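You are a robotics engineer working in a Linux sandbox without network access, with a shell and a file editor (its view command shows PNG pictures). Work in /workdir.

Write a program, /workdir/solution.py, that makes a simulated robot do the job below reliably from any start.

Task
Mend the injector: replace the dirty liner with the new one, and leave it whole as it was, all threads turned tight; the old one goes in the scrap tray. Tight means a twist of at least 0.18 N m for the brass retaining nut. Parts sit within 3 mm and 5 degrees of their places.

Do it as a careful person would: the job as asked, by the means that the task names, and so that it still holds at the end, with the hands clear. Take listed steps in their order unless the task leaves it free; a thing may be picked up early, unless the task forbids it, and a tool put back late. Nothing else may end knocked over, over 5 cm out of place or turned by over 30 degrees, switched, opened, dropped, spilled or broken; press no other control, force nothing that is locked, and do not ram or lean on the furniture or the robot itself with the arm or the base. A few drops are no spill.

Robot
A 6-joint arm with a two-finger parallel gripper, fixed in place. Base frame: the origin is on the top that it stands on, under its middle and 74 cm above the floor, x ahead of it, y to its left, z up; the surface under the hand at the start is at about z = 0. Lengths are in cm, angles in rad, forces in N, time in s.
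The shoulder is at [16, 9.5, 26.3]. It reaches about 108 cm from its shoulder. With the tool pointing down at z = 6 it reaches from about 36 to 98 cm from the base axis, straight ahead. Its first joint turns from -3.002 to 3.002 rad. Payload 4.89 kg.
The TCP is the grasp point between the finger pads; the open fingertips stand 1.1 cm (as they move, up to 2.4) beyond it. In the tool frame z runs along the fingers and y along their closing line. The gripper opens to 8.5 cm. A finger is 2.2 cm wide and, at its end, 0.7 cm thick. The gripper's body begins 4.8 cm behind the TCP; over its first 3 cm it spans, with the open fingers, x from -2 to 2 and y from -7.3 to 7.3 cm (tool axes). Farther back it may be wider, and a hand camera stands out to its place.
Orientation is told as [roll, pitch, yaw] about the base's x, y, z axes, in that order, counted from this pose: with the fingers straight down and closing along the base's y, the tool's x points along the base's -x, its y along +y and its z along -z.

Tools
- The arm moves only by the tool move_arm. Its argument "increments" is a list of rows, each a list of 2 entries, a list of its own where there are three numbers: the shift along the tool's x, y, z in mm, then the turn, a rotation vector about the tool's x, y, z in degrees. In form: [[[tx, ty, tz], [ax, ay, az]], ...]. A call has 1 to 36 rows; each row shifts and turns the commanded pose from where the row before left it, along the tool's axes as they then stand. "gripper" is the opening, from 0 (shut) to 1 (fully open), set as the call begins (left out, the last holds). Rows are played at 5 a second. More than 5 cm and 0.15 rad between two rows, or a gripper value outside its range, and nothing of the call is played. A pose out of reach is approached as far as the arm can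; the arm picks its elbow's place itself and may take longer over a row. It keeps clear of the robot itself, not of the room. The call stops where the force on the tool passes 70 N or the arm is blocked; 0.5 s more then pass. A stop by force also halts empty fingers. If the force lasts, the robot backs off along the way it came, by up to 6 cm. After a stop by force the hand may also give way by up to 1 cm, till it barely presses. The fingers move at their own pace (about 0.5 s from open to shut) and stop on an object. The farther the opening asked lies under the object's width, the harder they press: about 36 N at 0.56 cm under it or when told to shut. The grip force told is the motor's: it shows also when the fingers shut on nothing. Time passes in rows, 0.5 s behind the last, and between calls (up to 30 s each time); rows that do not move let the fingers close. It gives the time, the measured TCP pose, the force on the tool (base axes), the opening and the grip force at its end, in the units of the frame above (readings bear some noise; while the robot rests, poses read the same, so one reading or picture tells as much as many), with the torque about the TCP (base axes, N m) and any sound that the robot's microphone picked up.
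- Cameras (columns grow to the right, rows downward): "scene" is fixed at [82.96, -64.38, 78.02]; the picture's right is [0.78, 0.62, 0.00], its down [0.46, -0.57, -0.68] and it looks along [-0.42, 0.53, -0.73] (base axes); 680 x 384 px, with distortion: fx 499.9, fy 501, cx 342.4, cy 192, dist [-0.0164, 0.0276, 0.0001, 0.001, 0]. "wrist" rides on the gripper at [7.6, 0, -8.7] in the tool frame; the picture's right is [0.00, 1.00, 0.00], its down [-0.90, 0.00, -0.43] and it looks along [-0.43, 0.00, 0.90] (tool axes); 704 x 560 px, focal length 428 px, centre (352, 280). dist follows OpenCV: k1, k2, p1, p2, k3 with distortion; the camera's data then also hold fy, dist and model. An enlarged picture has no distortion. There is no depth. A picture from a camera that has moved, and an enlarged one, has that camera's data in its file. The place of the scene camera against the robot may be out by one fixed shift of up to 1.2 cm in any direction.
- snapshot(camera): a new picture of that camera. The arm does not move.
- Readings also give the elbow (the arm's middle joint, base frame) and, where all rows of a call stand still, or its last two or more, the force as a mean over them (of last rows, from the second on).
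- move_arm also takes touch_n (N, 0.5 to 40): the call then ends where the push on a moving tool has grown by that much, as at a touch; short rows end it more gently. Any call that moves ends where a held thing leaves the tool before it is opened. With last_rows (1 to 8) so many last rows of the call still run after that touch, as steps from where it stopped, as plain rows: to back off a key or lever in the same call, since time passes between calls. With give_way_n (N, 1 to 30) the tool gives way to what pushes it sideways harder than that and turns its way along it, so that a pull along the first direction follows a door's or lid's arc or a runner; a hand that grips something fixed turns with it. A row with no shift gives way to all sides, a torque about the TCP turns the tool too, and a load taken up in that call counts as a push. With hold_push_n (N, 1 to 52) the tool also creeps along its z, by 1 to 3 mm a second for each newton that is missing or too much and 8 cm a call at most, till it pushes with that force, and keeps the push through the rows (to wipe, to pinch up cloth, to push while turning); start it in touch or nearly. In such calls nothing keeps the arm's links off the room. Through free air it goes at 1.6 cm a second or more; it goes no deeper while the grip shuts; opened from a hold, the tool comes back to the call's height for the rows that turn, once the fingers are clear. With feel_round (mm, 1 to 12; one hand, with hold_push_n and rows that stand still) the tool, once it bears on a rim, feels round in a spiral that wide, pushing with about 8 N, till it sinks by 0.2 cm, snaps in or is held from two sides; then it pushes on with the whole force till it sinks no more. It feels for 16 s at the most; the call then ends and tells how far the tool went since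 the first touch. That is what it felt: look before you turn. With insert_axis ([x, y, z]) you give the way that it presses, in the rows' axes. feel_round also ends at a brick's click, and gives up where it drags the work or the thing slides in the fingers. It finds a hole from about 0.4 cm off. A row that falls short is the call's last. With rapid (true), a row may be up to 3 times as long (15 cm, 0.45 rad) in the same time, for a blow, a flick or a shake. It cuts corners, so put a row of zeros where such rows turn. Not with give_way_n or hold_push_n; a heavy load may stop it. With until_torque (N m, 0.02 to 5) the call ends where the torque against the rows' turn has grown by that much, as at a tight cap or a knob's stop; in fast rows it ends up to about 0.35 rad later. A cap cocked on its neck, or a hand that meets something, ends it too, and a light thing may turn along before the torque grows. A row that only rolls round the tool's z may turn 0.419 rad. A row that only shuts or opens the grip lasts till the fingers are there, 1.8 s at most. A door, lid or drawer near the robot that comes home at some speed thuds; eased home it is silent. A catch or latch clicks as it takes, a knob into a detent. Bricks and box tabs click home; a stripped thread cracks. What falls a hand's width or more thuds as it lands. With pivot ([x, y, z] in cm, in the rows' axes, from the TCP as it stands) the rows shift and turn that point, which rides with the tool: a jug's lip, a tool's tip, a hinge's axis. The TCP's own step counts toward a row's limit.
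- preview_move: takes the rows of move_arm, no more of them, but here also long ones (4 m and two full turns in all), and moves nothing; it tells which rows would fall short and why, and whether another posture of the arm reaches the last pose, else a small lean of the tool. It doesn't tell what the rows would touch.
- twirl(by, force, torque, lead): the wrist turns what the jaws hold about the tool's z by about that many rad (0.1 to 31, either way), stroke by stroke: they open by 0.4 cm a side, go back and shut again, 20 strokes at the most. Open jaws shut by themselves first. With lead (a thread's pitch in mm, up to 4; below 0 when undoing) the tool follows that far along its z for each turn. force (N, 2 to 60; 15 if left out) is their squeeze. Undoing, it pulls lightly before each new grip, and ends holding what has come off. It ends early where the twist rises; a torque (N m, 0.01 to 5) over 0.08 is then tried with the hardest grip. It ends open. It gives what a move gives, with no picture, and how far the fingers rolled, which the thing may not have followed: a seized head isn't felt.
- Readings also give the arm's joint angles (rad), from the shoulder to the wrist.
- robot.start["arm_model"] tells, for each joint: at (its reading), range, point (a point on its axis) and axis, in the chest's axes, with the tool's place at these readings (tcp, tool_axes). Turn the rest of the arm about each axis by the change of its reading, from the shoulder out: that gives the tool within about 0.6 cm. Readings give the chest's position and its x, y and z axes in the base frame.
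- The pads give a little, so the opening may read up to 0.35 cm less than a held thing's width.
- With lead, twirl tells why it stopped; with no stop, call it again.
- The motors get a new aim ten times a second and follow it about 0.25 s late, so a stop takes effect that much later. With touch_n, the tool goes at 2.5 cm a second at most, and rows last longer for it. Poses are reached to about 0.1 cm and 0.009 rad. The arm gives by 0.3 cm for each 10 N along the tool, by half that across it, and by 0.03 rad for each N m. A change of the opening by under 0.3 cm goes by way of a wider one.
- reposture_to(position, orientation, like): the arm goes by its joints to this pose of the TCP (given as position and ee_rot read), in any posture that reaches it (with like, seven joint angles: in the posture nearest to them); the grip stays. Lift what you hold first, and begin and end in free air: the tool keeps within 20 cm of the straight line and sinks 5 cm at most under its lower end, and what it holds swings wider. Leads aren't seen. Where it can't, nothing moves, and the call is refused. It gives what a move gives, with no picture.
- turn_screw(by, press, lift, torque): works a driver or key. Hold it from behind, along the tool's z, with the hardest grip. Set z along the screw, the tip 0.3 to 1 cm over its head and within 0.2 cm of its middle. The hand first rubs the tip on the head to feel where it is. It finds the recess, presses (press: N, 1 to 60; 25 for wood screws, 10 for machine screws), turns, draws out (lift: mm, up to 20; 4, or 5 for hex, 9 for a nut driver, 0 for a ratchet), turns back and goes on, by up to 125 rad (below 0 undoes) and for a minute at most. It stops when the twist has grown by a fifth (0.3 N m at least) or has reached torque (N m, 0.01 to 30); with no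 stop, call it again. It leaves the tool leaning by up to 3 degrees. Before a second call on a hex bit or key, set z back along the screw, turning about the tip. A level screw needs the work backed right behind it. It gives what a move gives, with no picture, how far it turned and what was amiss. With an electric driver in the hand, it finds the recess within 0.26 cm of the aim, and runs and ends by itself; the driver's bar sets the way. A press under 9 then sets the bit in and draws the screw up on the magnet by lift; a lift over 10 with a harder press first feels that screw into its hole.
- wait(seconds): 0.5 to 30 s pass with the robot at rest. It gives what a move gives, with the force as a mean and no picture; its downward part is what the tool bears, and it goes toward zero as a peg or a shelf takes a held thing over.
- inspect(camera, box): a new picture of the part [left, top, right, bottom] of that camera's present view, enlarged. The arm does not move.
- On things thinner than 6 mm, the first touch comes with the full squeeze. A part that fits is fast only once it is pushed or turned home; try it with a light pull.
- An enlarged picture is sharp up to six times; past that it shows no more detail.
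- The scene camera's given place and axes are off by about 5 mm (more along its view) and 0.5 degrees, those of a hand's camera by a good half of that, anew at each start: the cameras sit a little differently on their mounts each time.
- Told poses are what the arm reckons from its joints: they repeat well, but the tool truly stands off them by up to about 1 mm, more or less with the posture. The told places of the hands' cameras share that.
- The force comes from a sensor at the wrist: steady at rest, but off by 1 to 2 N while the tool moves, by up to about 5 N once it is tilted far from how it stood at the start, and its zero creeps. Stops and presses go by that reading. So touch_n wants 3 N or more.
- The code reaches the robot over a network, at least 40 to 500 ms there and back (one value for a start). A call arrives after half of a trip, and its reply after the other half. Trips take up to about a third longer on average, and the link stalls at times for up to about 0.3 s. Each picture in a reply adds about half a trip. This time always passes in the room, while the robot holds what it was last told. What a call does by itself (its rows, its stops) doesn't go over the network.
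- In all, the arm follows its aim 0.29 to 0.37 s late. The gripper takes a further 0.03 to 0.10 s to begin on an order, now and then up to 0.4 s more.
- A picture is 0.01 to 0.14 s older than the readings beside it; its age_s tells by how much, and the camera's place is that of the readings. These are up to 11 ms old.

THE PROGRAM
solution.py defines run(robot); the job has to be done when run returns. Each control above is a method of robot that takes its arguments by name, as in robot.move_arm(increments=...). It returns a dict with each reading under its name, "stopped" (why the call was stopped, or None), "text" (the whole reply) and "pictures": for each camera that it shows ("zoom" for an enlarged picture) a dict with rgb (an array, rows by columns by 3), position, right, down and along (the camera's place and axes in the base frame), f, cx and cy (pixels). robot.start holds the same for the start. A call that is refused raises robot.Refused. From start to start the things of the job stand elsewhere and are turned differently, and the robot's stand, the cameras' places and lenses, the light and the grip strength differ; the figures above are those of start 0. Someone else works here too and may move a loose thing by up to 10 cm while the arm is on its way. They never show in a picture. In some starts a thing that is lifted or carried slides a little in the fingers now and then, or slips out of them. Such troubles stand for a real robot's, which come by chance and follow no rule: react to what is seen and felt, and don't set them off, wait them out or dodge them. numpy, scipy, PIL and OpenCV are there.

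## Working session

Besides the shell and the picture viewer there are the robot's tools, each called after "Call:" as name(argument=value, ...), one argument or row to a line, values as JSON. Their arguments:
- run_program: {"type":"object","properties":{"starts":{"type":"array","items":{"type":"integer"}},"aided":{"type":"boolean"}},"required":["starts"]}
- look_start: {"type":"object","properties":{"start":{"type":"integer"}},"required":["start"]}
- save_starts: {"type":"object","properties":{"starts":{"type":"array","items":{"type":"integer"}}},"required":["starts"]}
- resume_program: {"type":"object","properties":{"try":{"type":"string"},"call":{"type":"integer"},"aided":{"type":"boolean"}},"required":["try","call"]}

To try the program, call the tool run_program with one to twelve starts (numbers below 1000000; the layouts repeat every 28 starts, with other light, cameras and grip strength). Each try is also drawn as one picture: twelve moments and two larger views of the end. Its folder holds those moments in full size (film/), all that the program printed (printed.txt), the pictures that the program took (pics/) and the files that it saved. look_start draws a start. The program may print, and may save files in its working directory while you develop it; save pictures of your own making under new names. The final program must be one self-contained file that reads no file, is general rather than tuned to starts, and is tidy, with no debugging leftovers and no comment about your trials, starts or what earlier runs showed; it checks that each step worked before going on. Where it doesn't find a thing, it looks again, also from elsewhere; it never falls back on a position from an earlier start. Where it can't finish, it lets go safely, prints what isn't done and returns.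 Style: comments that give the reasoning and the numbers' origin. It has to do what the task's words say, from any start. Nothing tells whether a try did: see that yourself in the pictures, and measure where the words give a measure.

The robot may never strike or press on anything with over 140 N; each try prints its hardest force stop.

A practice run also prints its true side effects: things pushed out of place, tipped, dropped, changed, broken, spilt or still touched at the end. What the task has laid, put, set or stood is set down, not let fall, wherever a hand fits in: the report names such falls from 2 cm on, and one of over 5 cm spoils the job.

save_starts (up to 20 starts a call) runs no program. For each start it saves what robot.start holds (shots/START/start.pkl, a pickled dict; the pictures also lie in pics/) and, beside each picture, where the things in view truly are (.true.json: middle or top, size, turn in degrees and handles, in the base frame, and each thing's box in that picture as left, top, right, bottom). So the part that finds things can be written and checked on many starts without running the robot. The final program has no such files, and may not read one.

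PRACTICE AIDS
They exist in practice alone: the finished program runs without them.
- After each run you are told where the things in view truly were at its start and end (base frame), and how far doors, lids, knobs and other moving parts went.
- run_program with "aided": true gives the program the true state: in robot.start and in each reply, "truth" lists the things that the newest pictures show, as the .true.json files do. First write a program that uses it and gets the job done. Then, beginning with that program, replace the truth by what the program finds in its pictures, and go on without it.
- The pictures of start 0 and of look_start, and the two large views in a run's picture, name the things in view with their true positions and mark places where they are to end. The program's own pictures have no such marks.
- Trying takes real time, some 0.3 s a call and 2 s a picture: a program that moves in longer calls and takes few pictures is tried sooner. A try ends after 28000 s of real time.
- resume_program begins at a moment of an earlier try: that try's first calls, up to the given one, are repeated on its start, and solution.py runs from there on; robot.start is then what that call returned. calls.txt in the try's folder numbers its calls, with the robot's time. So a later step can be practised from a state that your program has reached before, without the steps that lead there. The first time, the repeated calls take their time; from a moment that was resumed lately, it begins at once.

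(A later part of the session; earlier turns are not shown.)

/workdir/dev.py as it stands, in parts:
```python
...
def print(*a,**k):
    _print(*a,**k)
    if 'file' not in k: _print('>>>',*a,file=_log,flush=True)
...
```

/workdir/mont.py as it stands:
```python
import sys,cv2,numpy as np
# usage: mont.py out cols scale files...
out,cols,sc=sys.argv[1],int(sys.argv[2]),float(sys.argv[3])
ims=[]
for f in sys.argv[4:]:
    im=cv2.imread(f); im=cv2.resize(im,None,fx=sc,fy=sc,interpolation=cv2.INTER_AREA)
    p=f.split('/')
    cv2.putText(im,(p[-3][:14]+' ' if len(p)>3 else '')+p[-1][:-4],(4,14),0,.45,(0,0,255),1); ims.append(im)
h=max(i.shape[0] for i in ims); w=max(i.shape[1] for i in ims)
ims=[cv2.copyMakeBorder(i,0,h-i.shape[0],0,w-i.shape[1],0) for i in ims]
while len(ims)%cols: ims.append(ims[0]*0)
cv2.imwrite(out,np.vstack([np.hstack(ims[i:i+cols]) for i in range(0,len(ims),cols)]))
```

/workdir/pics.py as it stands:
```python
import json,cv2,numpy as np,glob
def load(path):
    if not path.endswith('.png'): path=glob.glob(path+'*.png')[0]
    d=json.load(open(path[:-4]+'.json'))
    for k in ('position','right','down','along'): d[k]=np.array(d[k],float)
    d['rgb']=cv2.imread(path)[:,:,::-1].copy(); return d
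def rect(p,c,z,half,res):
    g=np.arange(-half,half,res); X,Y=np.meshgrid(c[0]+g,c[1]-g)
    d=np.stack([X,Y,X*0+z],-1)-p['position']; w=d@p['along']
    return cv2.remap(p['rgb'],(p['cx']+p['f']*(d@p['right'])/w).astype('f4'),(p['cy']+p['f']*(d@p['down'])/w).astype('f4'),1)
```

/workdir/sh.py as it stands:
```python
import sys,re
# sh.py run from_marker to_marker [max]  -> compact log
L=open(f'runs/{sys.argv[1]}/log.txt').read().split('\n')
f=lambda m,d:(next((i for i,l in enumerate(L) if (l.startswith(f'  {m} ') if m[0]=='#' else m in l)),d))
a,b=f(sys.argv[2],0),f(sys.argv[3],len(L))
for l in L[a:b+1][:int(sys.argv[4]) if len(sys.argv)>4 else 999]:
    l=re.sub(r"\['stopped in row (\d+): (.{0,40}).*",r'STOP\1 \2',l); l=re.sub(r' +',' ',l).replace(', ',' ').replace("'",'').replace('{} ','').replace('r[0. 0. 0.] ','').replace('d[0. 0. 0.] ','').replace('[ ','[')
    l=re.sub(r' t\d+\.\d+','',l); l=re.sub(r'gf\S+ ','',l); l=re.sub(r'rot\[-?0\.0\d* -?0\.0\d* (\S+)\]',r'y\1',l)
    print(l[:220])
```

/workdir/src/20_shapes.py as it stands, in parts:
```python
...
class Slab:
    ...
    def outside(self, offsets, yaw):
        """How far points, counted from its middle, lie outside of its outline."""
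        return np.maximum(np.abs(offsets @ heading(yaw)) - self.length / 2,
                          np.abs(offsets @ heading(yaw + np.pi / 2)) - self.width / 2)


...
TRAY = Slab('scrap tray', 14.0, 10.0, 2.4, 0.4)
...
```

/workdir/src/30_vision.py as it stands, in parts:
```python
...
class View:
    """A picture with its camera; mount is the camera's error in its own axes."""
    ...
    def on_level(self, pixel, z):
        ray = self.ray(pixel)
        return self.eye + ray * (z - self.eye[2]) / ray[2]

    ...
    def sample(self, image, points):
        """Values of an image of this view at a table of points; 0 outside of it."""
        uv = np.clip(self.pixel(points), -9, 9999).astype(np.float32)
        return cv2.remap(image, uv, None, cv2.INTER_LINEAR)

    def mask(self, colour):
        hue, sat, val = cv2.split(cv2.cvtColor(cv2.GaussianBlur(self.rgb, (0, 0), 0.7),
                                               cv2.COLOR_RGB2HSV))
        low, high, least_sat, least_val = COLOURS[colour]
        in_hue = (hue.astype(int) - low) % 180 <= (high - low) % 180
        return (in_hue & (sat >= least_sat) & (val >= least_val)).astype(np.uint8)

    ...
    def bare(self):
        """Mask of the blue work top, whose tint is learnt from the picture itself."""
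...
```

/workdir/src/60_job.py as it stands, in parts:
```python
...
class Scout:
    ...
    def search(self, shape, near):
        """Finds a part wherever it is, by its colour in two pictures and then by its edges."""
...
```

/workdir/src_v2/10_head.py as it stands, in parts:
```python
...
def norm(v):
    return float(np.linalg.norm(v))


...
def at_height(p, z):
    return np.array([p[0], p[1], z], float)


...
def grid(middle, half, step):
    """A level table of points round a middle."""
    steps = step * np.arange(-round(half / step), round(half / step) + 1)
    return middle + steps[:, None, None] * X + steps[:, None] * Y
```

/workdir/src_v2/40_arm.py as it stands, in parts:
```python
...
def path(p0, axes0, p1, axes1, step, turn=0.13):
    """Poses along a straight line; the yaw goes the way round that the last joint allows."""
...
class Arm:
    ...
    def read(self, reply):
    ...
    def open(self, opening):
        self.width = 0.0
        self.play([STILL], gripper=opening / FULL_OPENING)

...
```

```bash
cd /workdir && for s in 7 15 16 17 12 10; do echo -n "$s: "; grep -B1 '^grip ->' runs/015_start$s/log.txt | grep -o 'gap[0-9.]* gf[0-9.]*' | tr '\n' ' '; echo; done; python3 sh.py 015_start12 '=== refit_head' '=== refit_nut' | cut -c1-190
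```

```text
7: gap3.55 gf21.5 gap3.55 gf21.7 gap3.55 gf18.8 gap3.58 gf24.5 gap1.76 gf18.3 gap0.64 gf30.4 gap0.64 gf30.3 gap1.79 gf18.4 gap3.52 gf20.5 gap3.58 gf24.6 gap3.49 gf18.5 gap3.58 gf24.2 gap3.52 gf19.1 gap3.49 gf18.6 gap3.49 gf19.9 
15: gap3.6 gf17.2 gap3.53 gf14.7 gap3.6 gf19.0 gap3.46 gf14.4 gap1.75 gf15.1 gap0.63 gf23.4 gap0.63 gf22.7 gap1.82 gf15.5 gap3.6 gf16.9 gap3.53 gf15.5 gap3.6 gf16.8 gap3.46 gf14.3 gap3.6 gf16.8 gap3.6 gf16.2 
16: gap3.46 gf21.1 gap3.6 gf25.7 gap3.46 gf19.1 gap3.6 gf26.0 gap1.82 gf19.7 gap0.63 gf31.3 gap0.63 gf32.4 gap1.82 gf20.0 gap3.6 gf23.1 gap3.56 gf23.2 gap3.56 gf22.8 gap3.56 gf22.1 gap3.6 gf26.1 gap3.53 gf20.3 gap3.46 gf19.5 
17: gap3.56 gf17.7 gap3.56 gf17.0 gap3.56 gf16.9 gap3.6 gf20.2 gap1.77 gf19.0 gap0.65 gf28.1 gap0.65 gf28.1 gap1.77 gf18.0 gap3.6 gf20.0 gap3.6 gf20.4 gap3.47 gf16.9 gap3.6 gf20.1 gap3.6 gf20.3 
12: gap3.47 gf19.3 gap3.61 gf21.0 gap3.47 gf18.1 gap3.61 gf21.5 gap1.79 gf20.8 gap0.64 gf29.2 gap0.64 gf29.7 gap1.79 gf19.2 gap3.61 gf21.9 gap3.47 gf19.0 gap3.61 gf21.4 gap3.47 gf18.2 gap3.61 gf21.7 
10: gap3.52 gf35.0 gap3.6 gf38.8 gap3.48 gf31.5 gap3.6 gf39.3 gap1.8 gf33.6 gap0.65 gf37.9 gap0.65 gf38.8 gap1.8 gf34.3 gap3.6 gf39.1 gap3.6 gf39.0 gap3.52 gf35.0 gap3.6 gf38.8 gap3.48 gf31.2 
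=== refit_head -> None 
 #181 n6 d[-86.7 61.3 8. ] r[0. 0. -41.] p[51.57 -9.99 16.28] y1.316 F[0.5 -0.5 0.1] Tz0.01 gap3.39 j6 -1.819 
 #182 n3 d[0. 0. 104.] {touch_n: 10.0 gripper: 0.606} p[51.58 -9.99 5.89] y1.316 F[0.3 -0.6 0.2] Tz0.0 gap5.21 j6 -1.82 
 #183 inspect
 fit brass nut Pose([51.46 -9.85 0. ],[0. 0. 1.],0.55) guess [51.55 -9.52 0. ] TRUE brass retaining nut [51.5 -9.9 0.8] tilt 0 yaw -168.0
 #186 n3 d[0. 0. -101.5] p[51.54 -9.99 16.01] y1.316 F[0.5 -0.5 -0.6] Tz-0.02 gap5.21 j6 -1.82 
 #187 n5 d[-0.7 1.2 0. ] r[0. 0. 30.] p[51.51 -9.89 15.98] y0.789 F[0.3 -0.3 -0.6] Tz-0.01 gap5.21 j6 -1.293 
 #188 n3 d[0. 0. 95.3] {touch_n: 10.0 gripper: 0.606} p[51.48 -9.86 6.52] y0.79 F[0.3 -0.5 0.0] Tz0.02 gap5.21 j6 -1.295 
 #189 n8 d[0. 0. 40.] {touch_n: 6} p[51.46 -9.87 2.46] y0.79 F[0.1 -0.3 0.4] Tz0.02 gap5.21 j6 -1.295 
 #190 n2 {gripper: 0.335} p[51.45 -9.86 2.47] y0.79 F[0.11 -0.32 0.62] Tz0.01 gap3.61 j6 -1.295 
grip -> None brass nut grasp [-0.027 0. 2.47 ] [0.005 0. -1. ]
 #191 inspect
 fit brass nut Pose([51.38 -9.85 0.08],[-0. -0.01 1. ],0.67) guess [51.45 -9.84 0. ] TRUE brass retaining nut [51.4 -9.8 0.8] tilt 0 yaw -168.0
see_grasp brass nut [0.027 0.051 2.392] [0.012 -0. -1. ] 0.67
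 #192 n3 d[0. 0. -15.] {touch_n: 7} p[51.46 -9.87 4.0] y0.79 F[0.1 -0.4 0.9] Tz-0.01 gap2.8 j6 -1.295 
>>> While putting the nut back: the part slipped from the fingers.
 #193 n1 {gripper: 0.606} p[51.46 -9.86 3.99] y0.79 F[0.24 -0.36 -0.17] Tz0.01 gap5.12 j6 -1.295 
 #194 n4 d[0. 0. -136.6] {touch_n: 10.0} p[51.53 -9.87 17.67] y0.79 F[0.4 0.0 -0.2] Tz0.0 gap5.12 j6 -1.293 
 #197 n4 d[30.1 -50. -143.4] p[52.94 -15.55 31.99] y0.79 F[0.1 -0.3 -0.1] Tz0.01 gap5.12 j6 -1.382 
 #198 inspect
 #201 n3 d[1.4 97.2 0. ] r[0. 0. -5.] p[45.82 -8.97 31.95] y0.874 F[0.5 -0.6 -0.3] Tz0.0 gap5.12 j6 -1.428 
 #202 inspect
 #203 snapshot
spot_slab -> ([50.87 -20.96 0. ],3.14) stand TRUE injector stand [51.0 -20.8 4.4] tilt 0 yaw -179.0
spot_slab -> None liner board TRUE liner board [31.9 -19.9 2.2] tilt 0 yaw -174.0
spot_slab -> ([42.47 19.24 0. ],1.57) scrap tray TRUE scrap tray [72.3 -24.0 1.2] tilt 0 yaw 157.0
candidates -> ([51.22 -9.83 1.39]) 
 #206 n4 d[2.1 -49.2 143.5] r[0. 0. -3.] p[49.44 -12.22 17.67] y0.918 F[0.4 -0.5 0.3] Tz0.02 gap5.12 j6 -1.492 
 #207 n1 d[0. 0. 6.5] {touch_n: 10.0} p[49.45 -12.23 16.97] y0.918 F[0.2 -0.3 0.5] Tz0.02 gap5.12 j6 -1.492 
 #208 inspect
 #211 n1 d[0. 0. -6.5] p[49.44 -12.19 17.6] y0.918 F[0.5 -0.3 -0.1] Tz0.01 gap5.12 j6 -1.492 
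 #212 n12 d[-2.3 37.2 0. ] r[0. 0. 86.] p[48.79 -8.18 17.61] y-0.585 F[0.4 -0.3 0.1] Tz0.01 gap5.12 j6 0.087 
 #213 n1 d[0. 0. 6.5] {touch_n: 10.0} p[48.79 -8.2 16.98] y-0.583 F[0.3 -0.6 0.0] Tz0.02 gap5.12 j6 0.086 
 #214 inspect
candidates -> ([51.33 -9.76 1.29]) 
any_pose -> Pose([51.36 -9.77 -0.02],[-0.03 -0. 1. ],0.61) TRUE brass retaining nut [51.4 -9.8 0.8] tilt 0 yaw -169.0
 #217 n5 d[-29.5 7.6 9.5] r[0. 0. 30.] p[51.41 -9.74 16.02] y-1.117 F[0.0 -0.2 -0.2] Tz0.0 gap5.12 j6 0.614 
 #218 n3 d[0. 0. 104.] {touch_n: 10.0 gripper: 0.606} p[51.42 -9.76 5.63] y-1.117 F[-0.3 -0.4 0.3] Tz0.01 gap5.12 j6 0.613 
 #219 inspect
 fit brass nut Pose([51.32 -9.76 0. ],[0. 0. 1.],0.62) guess [51.44 -10.02 0. ] TRUE brass retaining nut [51.4 -9.8 0.8] tilt 0 yaw -169.0
 #221 n1 d[0.2 -0.3 0. ] {gripper: 0.606} p[51.33 -9.76 5.6] y-1.117 F[0.4 -0.4 0.2] Tz0.02 gap5.12 j6 0.611 
 #222 n7 d[0. 0. 31.5] {touch_n: 6} p[51.33 -9.78 2.44] y-1.117 F[0.3 -0.2 0.3] Tz0.02 gap5.12 j6 0.611 
 #223 n2 {gripper: 0.335} p[51.34 -9.79 2.43] y-1.117 F[0.03 -0.63 0.24] Tz0.01 gap3.47 j6 0.611 
grip -> None brass nut grasp [0.028 0. 2.43 ] [0.002 0. -1. ]
 #224 inspect
 fit brass nut Pose([51.28 -9.77 0.07],[-0. 0.01 1. ],0.65) guess [51.32 -9.76 0. ] TRUE brass retaining nut [51.4 -9.8 0.8] tilt 0 yaw -169.0
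see_grasp brass nut [0.038 -0.045 2.36 ] [0.008 0. -1. ] 0.65
 #225 n3 d[0. 0. -15.] {touch_n: 7} p[51.31 -9.76 3.95] y-1.117 F[0.5 -0.3 -1.2] Tz0.01 gap3.47 j6 0.611 
 #228 n4 d[0. 0. -124.3] p[51.35 -9.73 16.35] y-1.117 F[0.0 -0.3 -1.6] Tz-0.01 gap3.47 j6 0.611 
 #229 n7 d[-92. -69.5 -8. ] r[0. 0. -48.] p[53.38 -21.49 17.18] y-0.271 F[0.2 -0.4 -1.0] Tz0.01 gap3.47 j6 -0.414 
 #230 inspect
 fit septum head Pose([50.85 -20.8 8.8 ],[0. 0. 1.],0.50) guess [50.82 -20.79 8.8 ] TRUE septum head [50.9 -20.8 10.6] tilt 0 yaw 148.0
 #231 inspect
 fit brass nut Pose([53.37 -21.47 14.21],[-0.01 0. 1. ],0.61) guess [53.34 -21.48 14.75] TRUE brass retaining nut [53.5 -21.5 14.9] tilt 0 yaw -120.0
see_grasp brass nut [0.007 0.024 2.967] [0.011 -0. -1. ] 0.61
check_grasp -> None brass nut grasp [-0.004 0. 3.037] [0.005 0. -1. ]
 #232 n1 d[25.3 -0.1 8. ] r[-0. 0. 0.] p[50.91 -20.84 16.41] y-0.271 F[0.4 -0.6 -0.8] Tz0.0 gap3.47 j6 -0.435 
 #233 n1 d[0.3 0.2 0. ] p[50.93 -20.82 16.41] y-0.271 F[0.5 -0.6 -0.9] Tz0.0 gap3.47 j6 -0.435 
 #234 n1 d[0.3 0.1 0. ] p[50.93 -20.82 16.41] y-0.271 F[0.0 -0.6 -0.8] Tz0.0 gap3.47 j6 -0.435 
 #235 n1 d[0.3 0.1 0. ] p[50.83 -20.77 16.37] y-0.271 F[0.4 -0.5 -1.1] Tz0.01 gap3.47 j6 -0.435 
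 #236 n1 d[-0.4 -0.1 -0. ] p[50.83 -20.77 16.37] y-0.271 F[0.5 -0.8 -1.0] Tz-0.01 gap3.47 j6 -0.435 
 #237 n1 d[-0.4 -0.1 -0. ] p[50.92 -20.79 16.41] y-0.271 F[-0.1 -0.2 -0.5] Tz0.01 gap3.47 j6 -0.435 
 #238 n26 d[-0.2 0. 50.7] {touch_n: 4} p[50.86 -20.82 11.95] y-0.271 F[1.0 -0.8 -2.3] Tz0.01 gap3.47 j6 -0.435 STOP24 the force on the tool changed by as much
 #239 n2 p[50.85 -20.82 11.95] y-0.271 F[0.57 -0.35 -2.64] Tz0.01 gap3.47 j6 -0.435 
=== refit_nut -> None 
```

```bash
cd /workdir && ls runs/015_start12/pics/*wrist.png; python3 mont.py my/m.jpg 3 0.66 $(ls runs/015_start12/pics/*wrist.png | tail -4 | head -1) $(ls runs/015_start12/pics/*wrist.png | tail -1) runs/015_start12/pics/002_scene.png; grep -h 'spot_slab -> (' runs/01[45]_*/log.txt | python3 -c "
import sys,re,numpy as np
for l in sys.stdin:
    m=re.match(r'spot_slab -> \(\[(.*?)\],(.*?)\) (.*) TRUE.*?\[(.*?)\].*yaw (\S+)',l)
    if not m: print(l); continue
    p=np.array(m[1].split(),float); t=np.array(m[4].split(','),float); e=np.linalg.norm(p[:2]-t[:2]); a=(np.degrees(float(m[2]))-float(m[5])+90)%180-90
    if e>0.8 or abs(a)>6: print(m[3],round(e,1),round(a))
"
```

```text
runs/015_start12/pics/000_wrist.png
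runs/015_start12/pics/004_wrist.png
runs/015_start12/pics/019_wrist.png
runs/015_start12/pics/134_wrist.png
runs/015_start12/pics/236_wrist.png
scrap tray 52.5 -67
```

View /workdir/my/m.jpg

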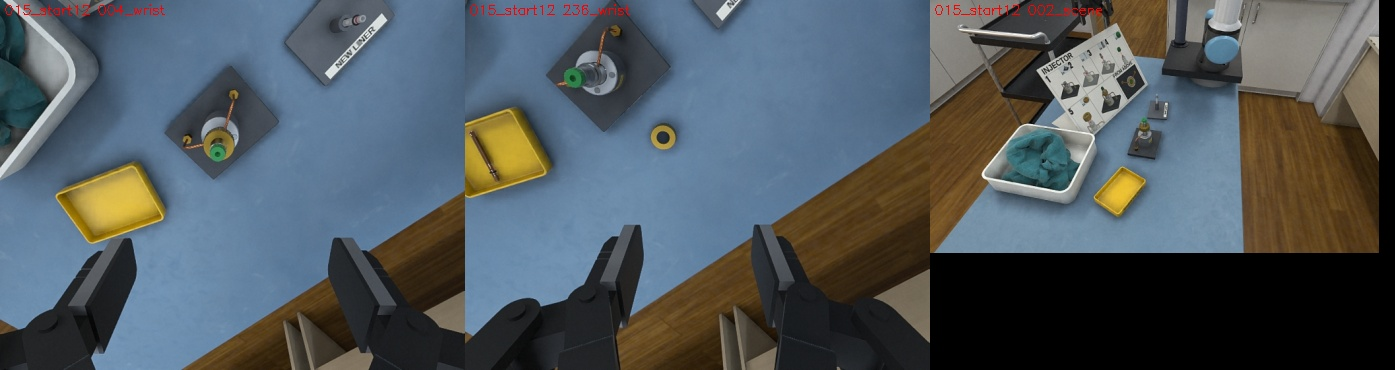

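```bash
cd /workdir && cat > t9.py <<'E'
from t6 import *
import pickle,os,json
from multiprocessing import Pool
def scores(a):
    f,tr=a; view=View(load(f)); near=at_height(view.on_level(np.array([352,280.]),0),0)
    cells=grid(at_height(near,1.68),39.,.3); bare,yellow=view.bare(),view.mask('yellow').astype('f4'); out=[]
    for around in (1-yellow,(1-yellow+bare)/2):
        i,ar=view.sample(yellow,cells),view.sample(around,cells); S=0
        for yaw in np.radians(np.arange(0,180,5)):
            o=TRAY.outside(grid(0*X,9.6,.3),yaw); inner,outer=np.abs(o+.6)<.4,np.abs(o-.85)<.4
            S=np.maximum(S,cv2.filter2D(i,-1,inner/inner.sum(),borderType=0)*cv2.filter2D(ar,-1,outer/outer.sum(),borderType=0))
        d=np.linalg.norm(cells[...,:2]-tr[:2],axis=2); out+=[S[d<1.5].max(initial=0),S[d>10].max()]
    return f,out
jobs=[]
for d in sorted(glob.glob('runs/01[45]_*')):
    tr=np.array(re.search(r'TRUE scrap tray \[(.*?)\]',open(d+'/log.txt').read())[1].split(','),float)
    jobs+=[(f,tr) for f in sorted(glob.glob(d+'/pics/*wrist.png'))]
R=Pool(4).map(scores,jobs); A=np.array([r[1] for r in R])
print('false',np.sort(A[:,1])[-8:],np.sort(A[:,3])[-8:])
k=np.array([int(os.path.basename(r[0])[:3])>90 and int(os.path.basename(r[0])[:3])<170 for r in R])
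print('holding',A[k,0],A[k,2]); print('others',np.sort(A[~k,0]),np.sort(A[~k,2]))
E
python3 t9.py; nproc
```

```text
false [0.49 0.53 0.54 0.57 0.57 0.58 0.59 0.67] [0.32 0.33 0.33 0.34 0.34 0.35 0.4  0.47]
holding [0.68 0.77 0.75 0.73 0.79 0.82 0.77 0.76 0.81 0.74 0.74 0.75 0.74 0.74 0.74 0.71 0.75 0.7 ] [0.56 0.67 0.65 0.61 0.65 0.7  0.66 0.66 0.68 0.59 0.63 0.65 0.63 0.65 0.64 0.58 0.63 0.58]
others [0.   0.   0.01 0.04 0.05 0.06 0.07 0.1  0.11 0.16 0.16 0.17 0.17 0.17 0.22 0.24 0.26 0.31 0.32 0.33 0.33 0.35 0.39 0.44 0.44 0.47 0.49 0.5  0.82 0.84 0.85 0.86 0.89 0.9  0.91 0.92 0.94 0.94 0.95
 0.96 0.97 0.97 0.97 0.98 0.98 0.98 0.98 0.98 0.98 0.99 0.99 0.99 0.99 0.99 0.99 1.   1.  ] [0.   0.   0.01 0.04 0.05 0.06 0.07 0.1  0.11 0.16 0.16 0.16 0.17 0.17 0.19 0.22 0.26 0.31 0.31 0.32 0.32 0.34 0.34 0.38 0.42 0.44 0.44 0.48 0.71 0.72 0.73 0.75 0.77 0.77 0.79 0.79 0.81 0.82 0.82
 0.83 0.83 0.84 0.84 0.85 0.86 0.86 0.88 0.88 0.88 0.89 0.89 0.9  0.91 0.93 0.93 0.93 0.94]
2
```

```bash
cd /workdir && for s in 18 14; do grep -E '^===|TRUE injector stand' runs/015_start$s/log.txt | sed -E 's/.*TRUE injector stand/ /; s/tilt 0//' | uniq | tr '\n' ' ' | cut -c1-700; echo; done; python3 sh.py 015_start18 '=== refit_nut' '=== tighten' | grep -E 'torque|r\[0. 0. 2' | cut -c1-160; python3 sh.py 015_start18 '=== survey' '=== remove_nut' | grep -E 'r\[0. 0. -?3' | cut -c1-160
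```

```text
  [49.0, -29.0, 4.4]  yaw 0.0 === survey -> None  === remove_nut -> None  === remove_head -> None    [49.0, -28.8, 4.4]  yaw 8.0 === scrap_liner -> None    [49.0, -28.8, 4.4]  yaw 8.0 === insert_liner -> None    [49.0, -28.8, 4.4]  yaw 8.0 === refit_head -> None  === refit_nut -> None  === tighten -> None  

  [49.0, -29.0, 4.4]  yaw 0.0 === survey -> None  === remove_nut -> None  === remove_head -> None    [48.7, -28.9, 4.4]  yaw 5.0 === scrap_liner -> None    [48.7, -28.9, 4.4]  yaw 5.0 === insert_liner -> None    [48.7, -28.9, 4.4]  yaw 5.0 === refit_head -> None  === refit_nut -> None  === tighten -> None  

 #209 n20 d[0. 0. 1.5] r[0. 0. 273.] {until_torque: 0.1} p[49.1 -28.84 11.24] y2.639 F[-3.4 1.9 1.3] Tz0.01 gap3.59 j6 2.793 
 #217 n22 d[0. 0. 1.7] r[0. 0. 315.] {until_torque: 0.1} p[49.18 -28.87 11.09] y2.634 F[-0.3 0.2 3.5] Tz0.02 gap3.48 j6 2.798 
 #225 n22 d[0. 0. 1.8] r[0. 0. 315.] {until_torque: 0.1} p[49.15 -28.89 10.9] y2.641 F[-0.5 -0.7 3.1] Tz0.02 gap3.59 j6 2.791 
 #233 n36 d[0. 0. 0.9] r[0. 0. 164.] {until_torque: 0.1} p[49.05 -28.76 10.75] y-1.016 F[-3.3 3.5 1.4] Tz0.02 gap3.48 j6 0.164 
 #234 n33 d[0. 0. 0.8] r[0. 0. 151.] {until_torque: 0.1} p[49.07 -28.75 10.74] y-1.381 F[-0.8 0.0 1.4] Tz-0.14 gap3.48 j6 0.529 STOP7 the torque grew by the amo
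 #235 n1 r[0. 0. 2.] p[49.07 -28.75 10.74] y-1.398 F[-0.4 -0.8 0.7] Tz0.11 gap3.48 j6 0.546 
 #236 n1 r[0. 0. 2.] p[49.08 -28.75 10.74] y-1.438 F[-0.5 -0.2 1.1] Tz0.17 gap3.48 j6 0.586 
 #237 n1 r[0. 0. 2.] p[49.08 -28.75 10.74] y-1.477 F[-1.2 0.0 2.5] Tz0.16 gap3.48 j6 0.625 
 #238 n1 r[0. 0. 2.] p[49.08 -28.75 10.74] y-1.511 F[-0.4 0.1 1.2] Tz0.32 gap3.48 j6 0.658 
 #239 n1 r[0. 0. 2.] p[49.08 -28.75 10.74] y-1.548 F[0.4 -0.6 0.3] Tz0.5 gap3.48 j6 0.695 
 #32 n19 d[0. 0. -1.8] r[0. 0. -315.] p[48.99 -29.02 11.0] y1.945 F[0.0 -0.1 -4.5] Tz-0.03 gap3.55 j6 -2.798 
 #35 n14 r[0. 0. 315.] p[49.05 -29.1 10.94] y2.732 F[0.0 -0.1 0.1] Tz0.0 gap5.21 j6 2.697 
 #40 n19 d[0. 0. -1.7] r[0. 0. -315.] p[49.27 -29.04 11.16] y1.944 F[4.0 -1.0 -7.1] Tz-0.04 gap3.55 j6 -2.796 
 #43 n14 r[0. 0. 315.] p[49.12 -29.07 11.16] y2.731 F[0.2 0.0 0.3] Tz-0.02 gap5.21 j6 2.698 
 #48 n19 d[0. 0. -1.8] r[0. 0. -315.] p[49.04 -28.74 11.37] y1.948 F[-0.6 7.0 -0.6] Tz-0.05 gap3.55 j6 -2.8 
 #53 n14 r[0. 0. 315.] p[49.14 -29.05 11.34] y2.735 F[0.3 -0.2 -0.2] Tz-0.02 gap5.21 j6 2.693 
 #58 n19 d[0. 0. -1.7] r[0. 0. -315.] p[49.06 -29.02 11.65] y1.944 F[-0.3 0.3 -0.7] Tz-0.01 gap3.55 j6 -2.796 
```

```bash
cd /workdir && python3 sh.py 015_start18 '=== survey' '#60' | grep -v 'grip ->' | cut -c1-150
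```

```text
=== survey -> None 
 #19 n9 d[2.3 3.4 101. ] r[0. 0. 65.] p[49.07 -29.02 21.83] y2.73 F[-0.4 0.3 0.5] Tz0.0 gap8.51 j6 2.698 
 #20 n2 d[0. 0. 60.] {gripper: 0.606} p[49.08 -29.06 15.87] y2.73 F[-0.1 -0.1 0.6] Tz0.0 gap5.21 j6 2.698 
 #21 inspect
 fit septum head Pose([49.06 -29.03 8.8 ],[0. 0. 1.],0.58) guess [49.1 -29.06 8.8 ] TRUE septum head [49.0 -29.0 10.6] tilt 0 yaw 0.0
 #22 inspect
 fit brass nut Pose([49.11 -29.04 8.37],[0. 0. 1.],0.50) guess [49.06 -29.03 8.3 ] TRUE brass retaining nut [49.0 -29.0 9.1] tilt 0 yaw 0.0
see_nut -> 8.37 
 #24 n1 d[0.1 0.4 -9.3] {gripper: 0.606} p[49.06 -29.03 16.82] y2.73 F[-0.1 -0.2 -0.1] Tz-0.02 gap5.21 j6 2.698 
 #25 inspect
 fit septum head Pose([49.06 -29.01 8.8 ],[0. 0. 1.],0.57) guess [49.11 -29.03 8.8 ] TRUE septum head [49.0 -29.0 10.6] tilt 0 yaw 0.0
 #26 n1 d[-0. -0.3 0. ] {gripper: 0.606} p[49.07 -29.03 16.82] y2.73 F[0.0 -0.2 -0.1] Tz-0.02 gap5.21 j6 2.698 
 #27 n13 d[0. 0. 60.3] {touch_n: 6} p[49.12 -29.08 10.83] y2.73 F[0.1 0.0 0.5] Tz0.01 gap5.21 j6 2.698 
 #28 n1 d[-0.6 -0.3 0. ] p[49.04 -29.01 10.8] y2.73 F[0.2 -0.2 0.6] Tz0.01 gap5.21 j6 2.698 
 #29 n2 {gripper: 0.335} p[49.04 -29.0 10.82] y2.73 F[-0.09 0.02 0.75] Tz0.06 gap3.55 j6 2.698 
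 #30 inspect
 fit brass nut Pose([49.07 -29.05 8.37],[0.01 -0.01 1. ],0.48) guess [49.06 -29. 8.3 ] TRUE brass retaining nut [49.0 -29.0 9.1] tilt 0 yaw 0.0
see_grasp brass nut [0.057 0.038 2.448] [0.005 0. -1. ] 0.48
 #31 n1 d[0. 0. -1.] p[49.04 -29.0 10.82] y2.731 F[0.6 -0.9 -3.1] Tz0.06 gap3.55 j6 2.698 
 #32 n19 d[0. 0. -1.8] r[0. 0. -315.] p[48.99 -29.02 11.0] y1.945 F[0.0 -0.1 -4.5] Tz-0.03 gap3.55 j6 -2.798 
 #33 n1 {gripper: 0.606} p[48.99 -29.01 10.89] y1.946 F[0.04 -0.15 -0.14] Tz0.0 gap5.21 j6 -2.8 
 #34 n1 d[0.6 -0.2 1. ] p[49.06 -29.09 10.97] y1.946 F[-0.3 -0.6 0.1] Tz0.0 gap5.21 j6 -2.8 
 #35 n14 r[0. 0. 315.] p[49.05 -29.1 10.94] y2.732 F[0.0 -0.1 0.1] Tz0.0 gap5.21 j6 2.697 
 #36 n1 d[-0.2 -0.6 0. ] p[49.13 -29.0 10.98] y2.732 F[0.1 -0.1 0.1] Tz0.0 gap5.21 j6 2.697 
 #37 n2 {gripper: 0.335} p[49.11 -29.03 10.99] y2.731 F[1.49 -2.11 0.09] Tz-0.03 gap3.55 j6 2.697 
 #38 n1 d[0.3 0.2 0. ] p[49.12 -29.03 10.99] y2.731 F[0.3 -0.3 0.3] Tz0.01 gap3.55 j6 2.698 
 #39 n1 d[0. 0. -1.] p[49.12 -29.03 10.99] y2.731 F[-0.2 -0.7 -4.2] Tz-0.03 gap3.55 j6 2.697 
 #40 n19 d[0. 0. -1.7] r[0. 0. -315.] p[49.27 -29.04 11.16] y1.944 F[4.0 -1.0 -7.1] Tz-0.04 gap3.55 j6 -2.796 
 #41 n1 {gripper: 0.606} p[49.31 -29.06 11.07] y1.949 F[-0.13 0.13 0.1] Tz0.0 gap5.21 j6 -2.8 
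 #42 n1 d[0.2 0.4 1. ] p[49.12 -29.05 11.15] y1.949 F[0.1 0.2 0.0] Tz0.0 gap5.21 j6 -2.801 
 #43 n14 r[0. 0. 315.] p[49.12 -29.07 11.16] y2.731 F[0.2 0.0 0.3] Tz-0.02 gap5.21 j6 2.698 
 #44 n1 d[-0.5 -0.2 0. ] p[49.07 -29.0 11.14] y2.731 F[0.2 -0.1 0.2] Tz0.0 gap5.21 j6 2.697 
 #45 n2 {gripper: 0.335} p[49.13 -28.84 11.17] y2.724 F[2.67 3.57 0.47] Tz0.0 gap3.55 j6 2.705 
 #46 n1 d[0.1 -0.7 0. ] p[49.14 -28.83 11.17] y2.724 F[1.5 1.7 0.3] Tz0.02 gap3.55 j6 2.705 
 #47 n1 d[0. 0. -1.] p[49.14 -28.84 11.17] y2.724 F[2.2 1.0 0.0] Tz0.01 gap3.55 j6 2.705 
 #48 n19 d[0. 0. -1.8] r[0. 0. -315.] p[49.04 -28.74 11.37] y1.948 F[-0.6 7.0 -0.6] Tz-0.05 gap3.55 j6 -2.8 
 #49 n6 d[0. 0. -8.] {touch_n: 6} p[49.02 -28.7 11.34] y1.953 F[-1.0 5.7 0.4] Tz-0.01 gap3.55 j6 -2.805 STOP4 the force on the tool changed by as much
 #50 n2 p[49.03 -28.73 11.35] y1.953 F[-1.18 6.92 1.59] Tz-0.01 gap3.55 j6 -2.806 
 #51 n1 {gripper: 0.606} p[49.03 -28.71 11.34] y1.954 F[-0.08 -0.24 0.32] Tz-0.01 gap5.21 j6 -2.806 
 #52 n1 d[0.9 0.4 0. ] p[49.14 -29.05 11.34] y1.946 F[0.2 0.1 0.0] Tz-0.03 gap5.21 j6 -2.798 
 #53 n14 r[0. 0. 315.] p[49.14 -29.05 11.34] y2.735 F[0.3 -0.2 -0.2] Tz-0.02 gap5.21 j6 2.693 
 #54 n1 d[-0.6 -0.1 0. ] p[49.06 -29.01 11.33] y2.735 F[0.4 -0.2 0.0] Tz-0.02 gap5.21 j6 2.693 
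 #55 n2 {gripper: 0.335} p[49.11 -28.8 11.31] y2.737 F[1.85 4.58 0.43] Tz-0.04 gap3.55 j6 2.695 
 #56 n1 d[-0. -0.7 0. ] p[49.11 -28.8 11.31] y2.737 F[1.9 5.1 0.4] Tz-0.03 gap3.55 j6 2.695 
 #57 n1 d[0. 0. -1.] p[49.11 -28.8 11.31] y2.737 F[2.0 5.2 0.2] Tz-0.02 gap3.55 j6 2.695 
 #58 n19 d[0. 0. -1.7] r[0. 0. -315.] p[49.06 -29.02 11.65] y1.944 F[-0.3 0.3 -0.7] Tz-0.01 gap3.55 j6 -2.796 
 #59 n6 d[0. 0. -8.] {touch_n: 6} p[49.07 -28.99 12.42] y1.944 F[0.3 0.0 -0.8] Tz-0.02 gap3.55 j6 -2.796 
 #60 inspect
```

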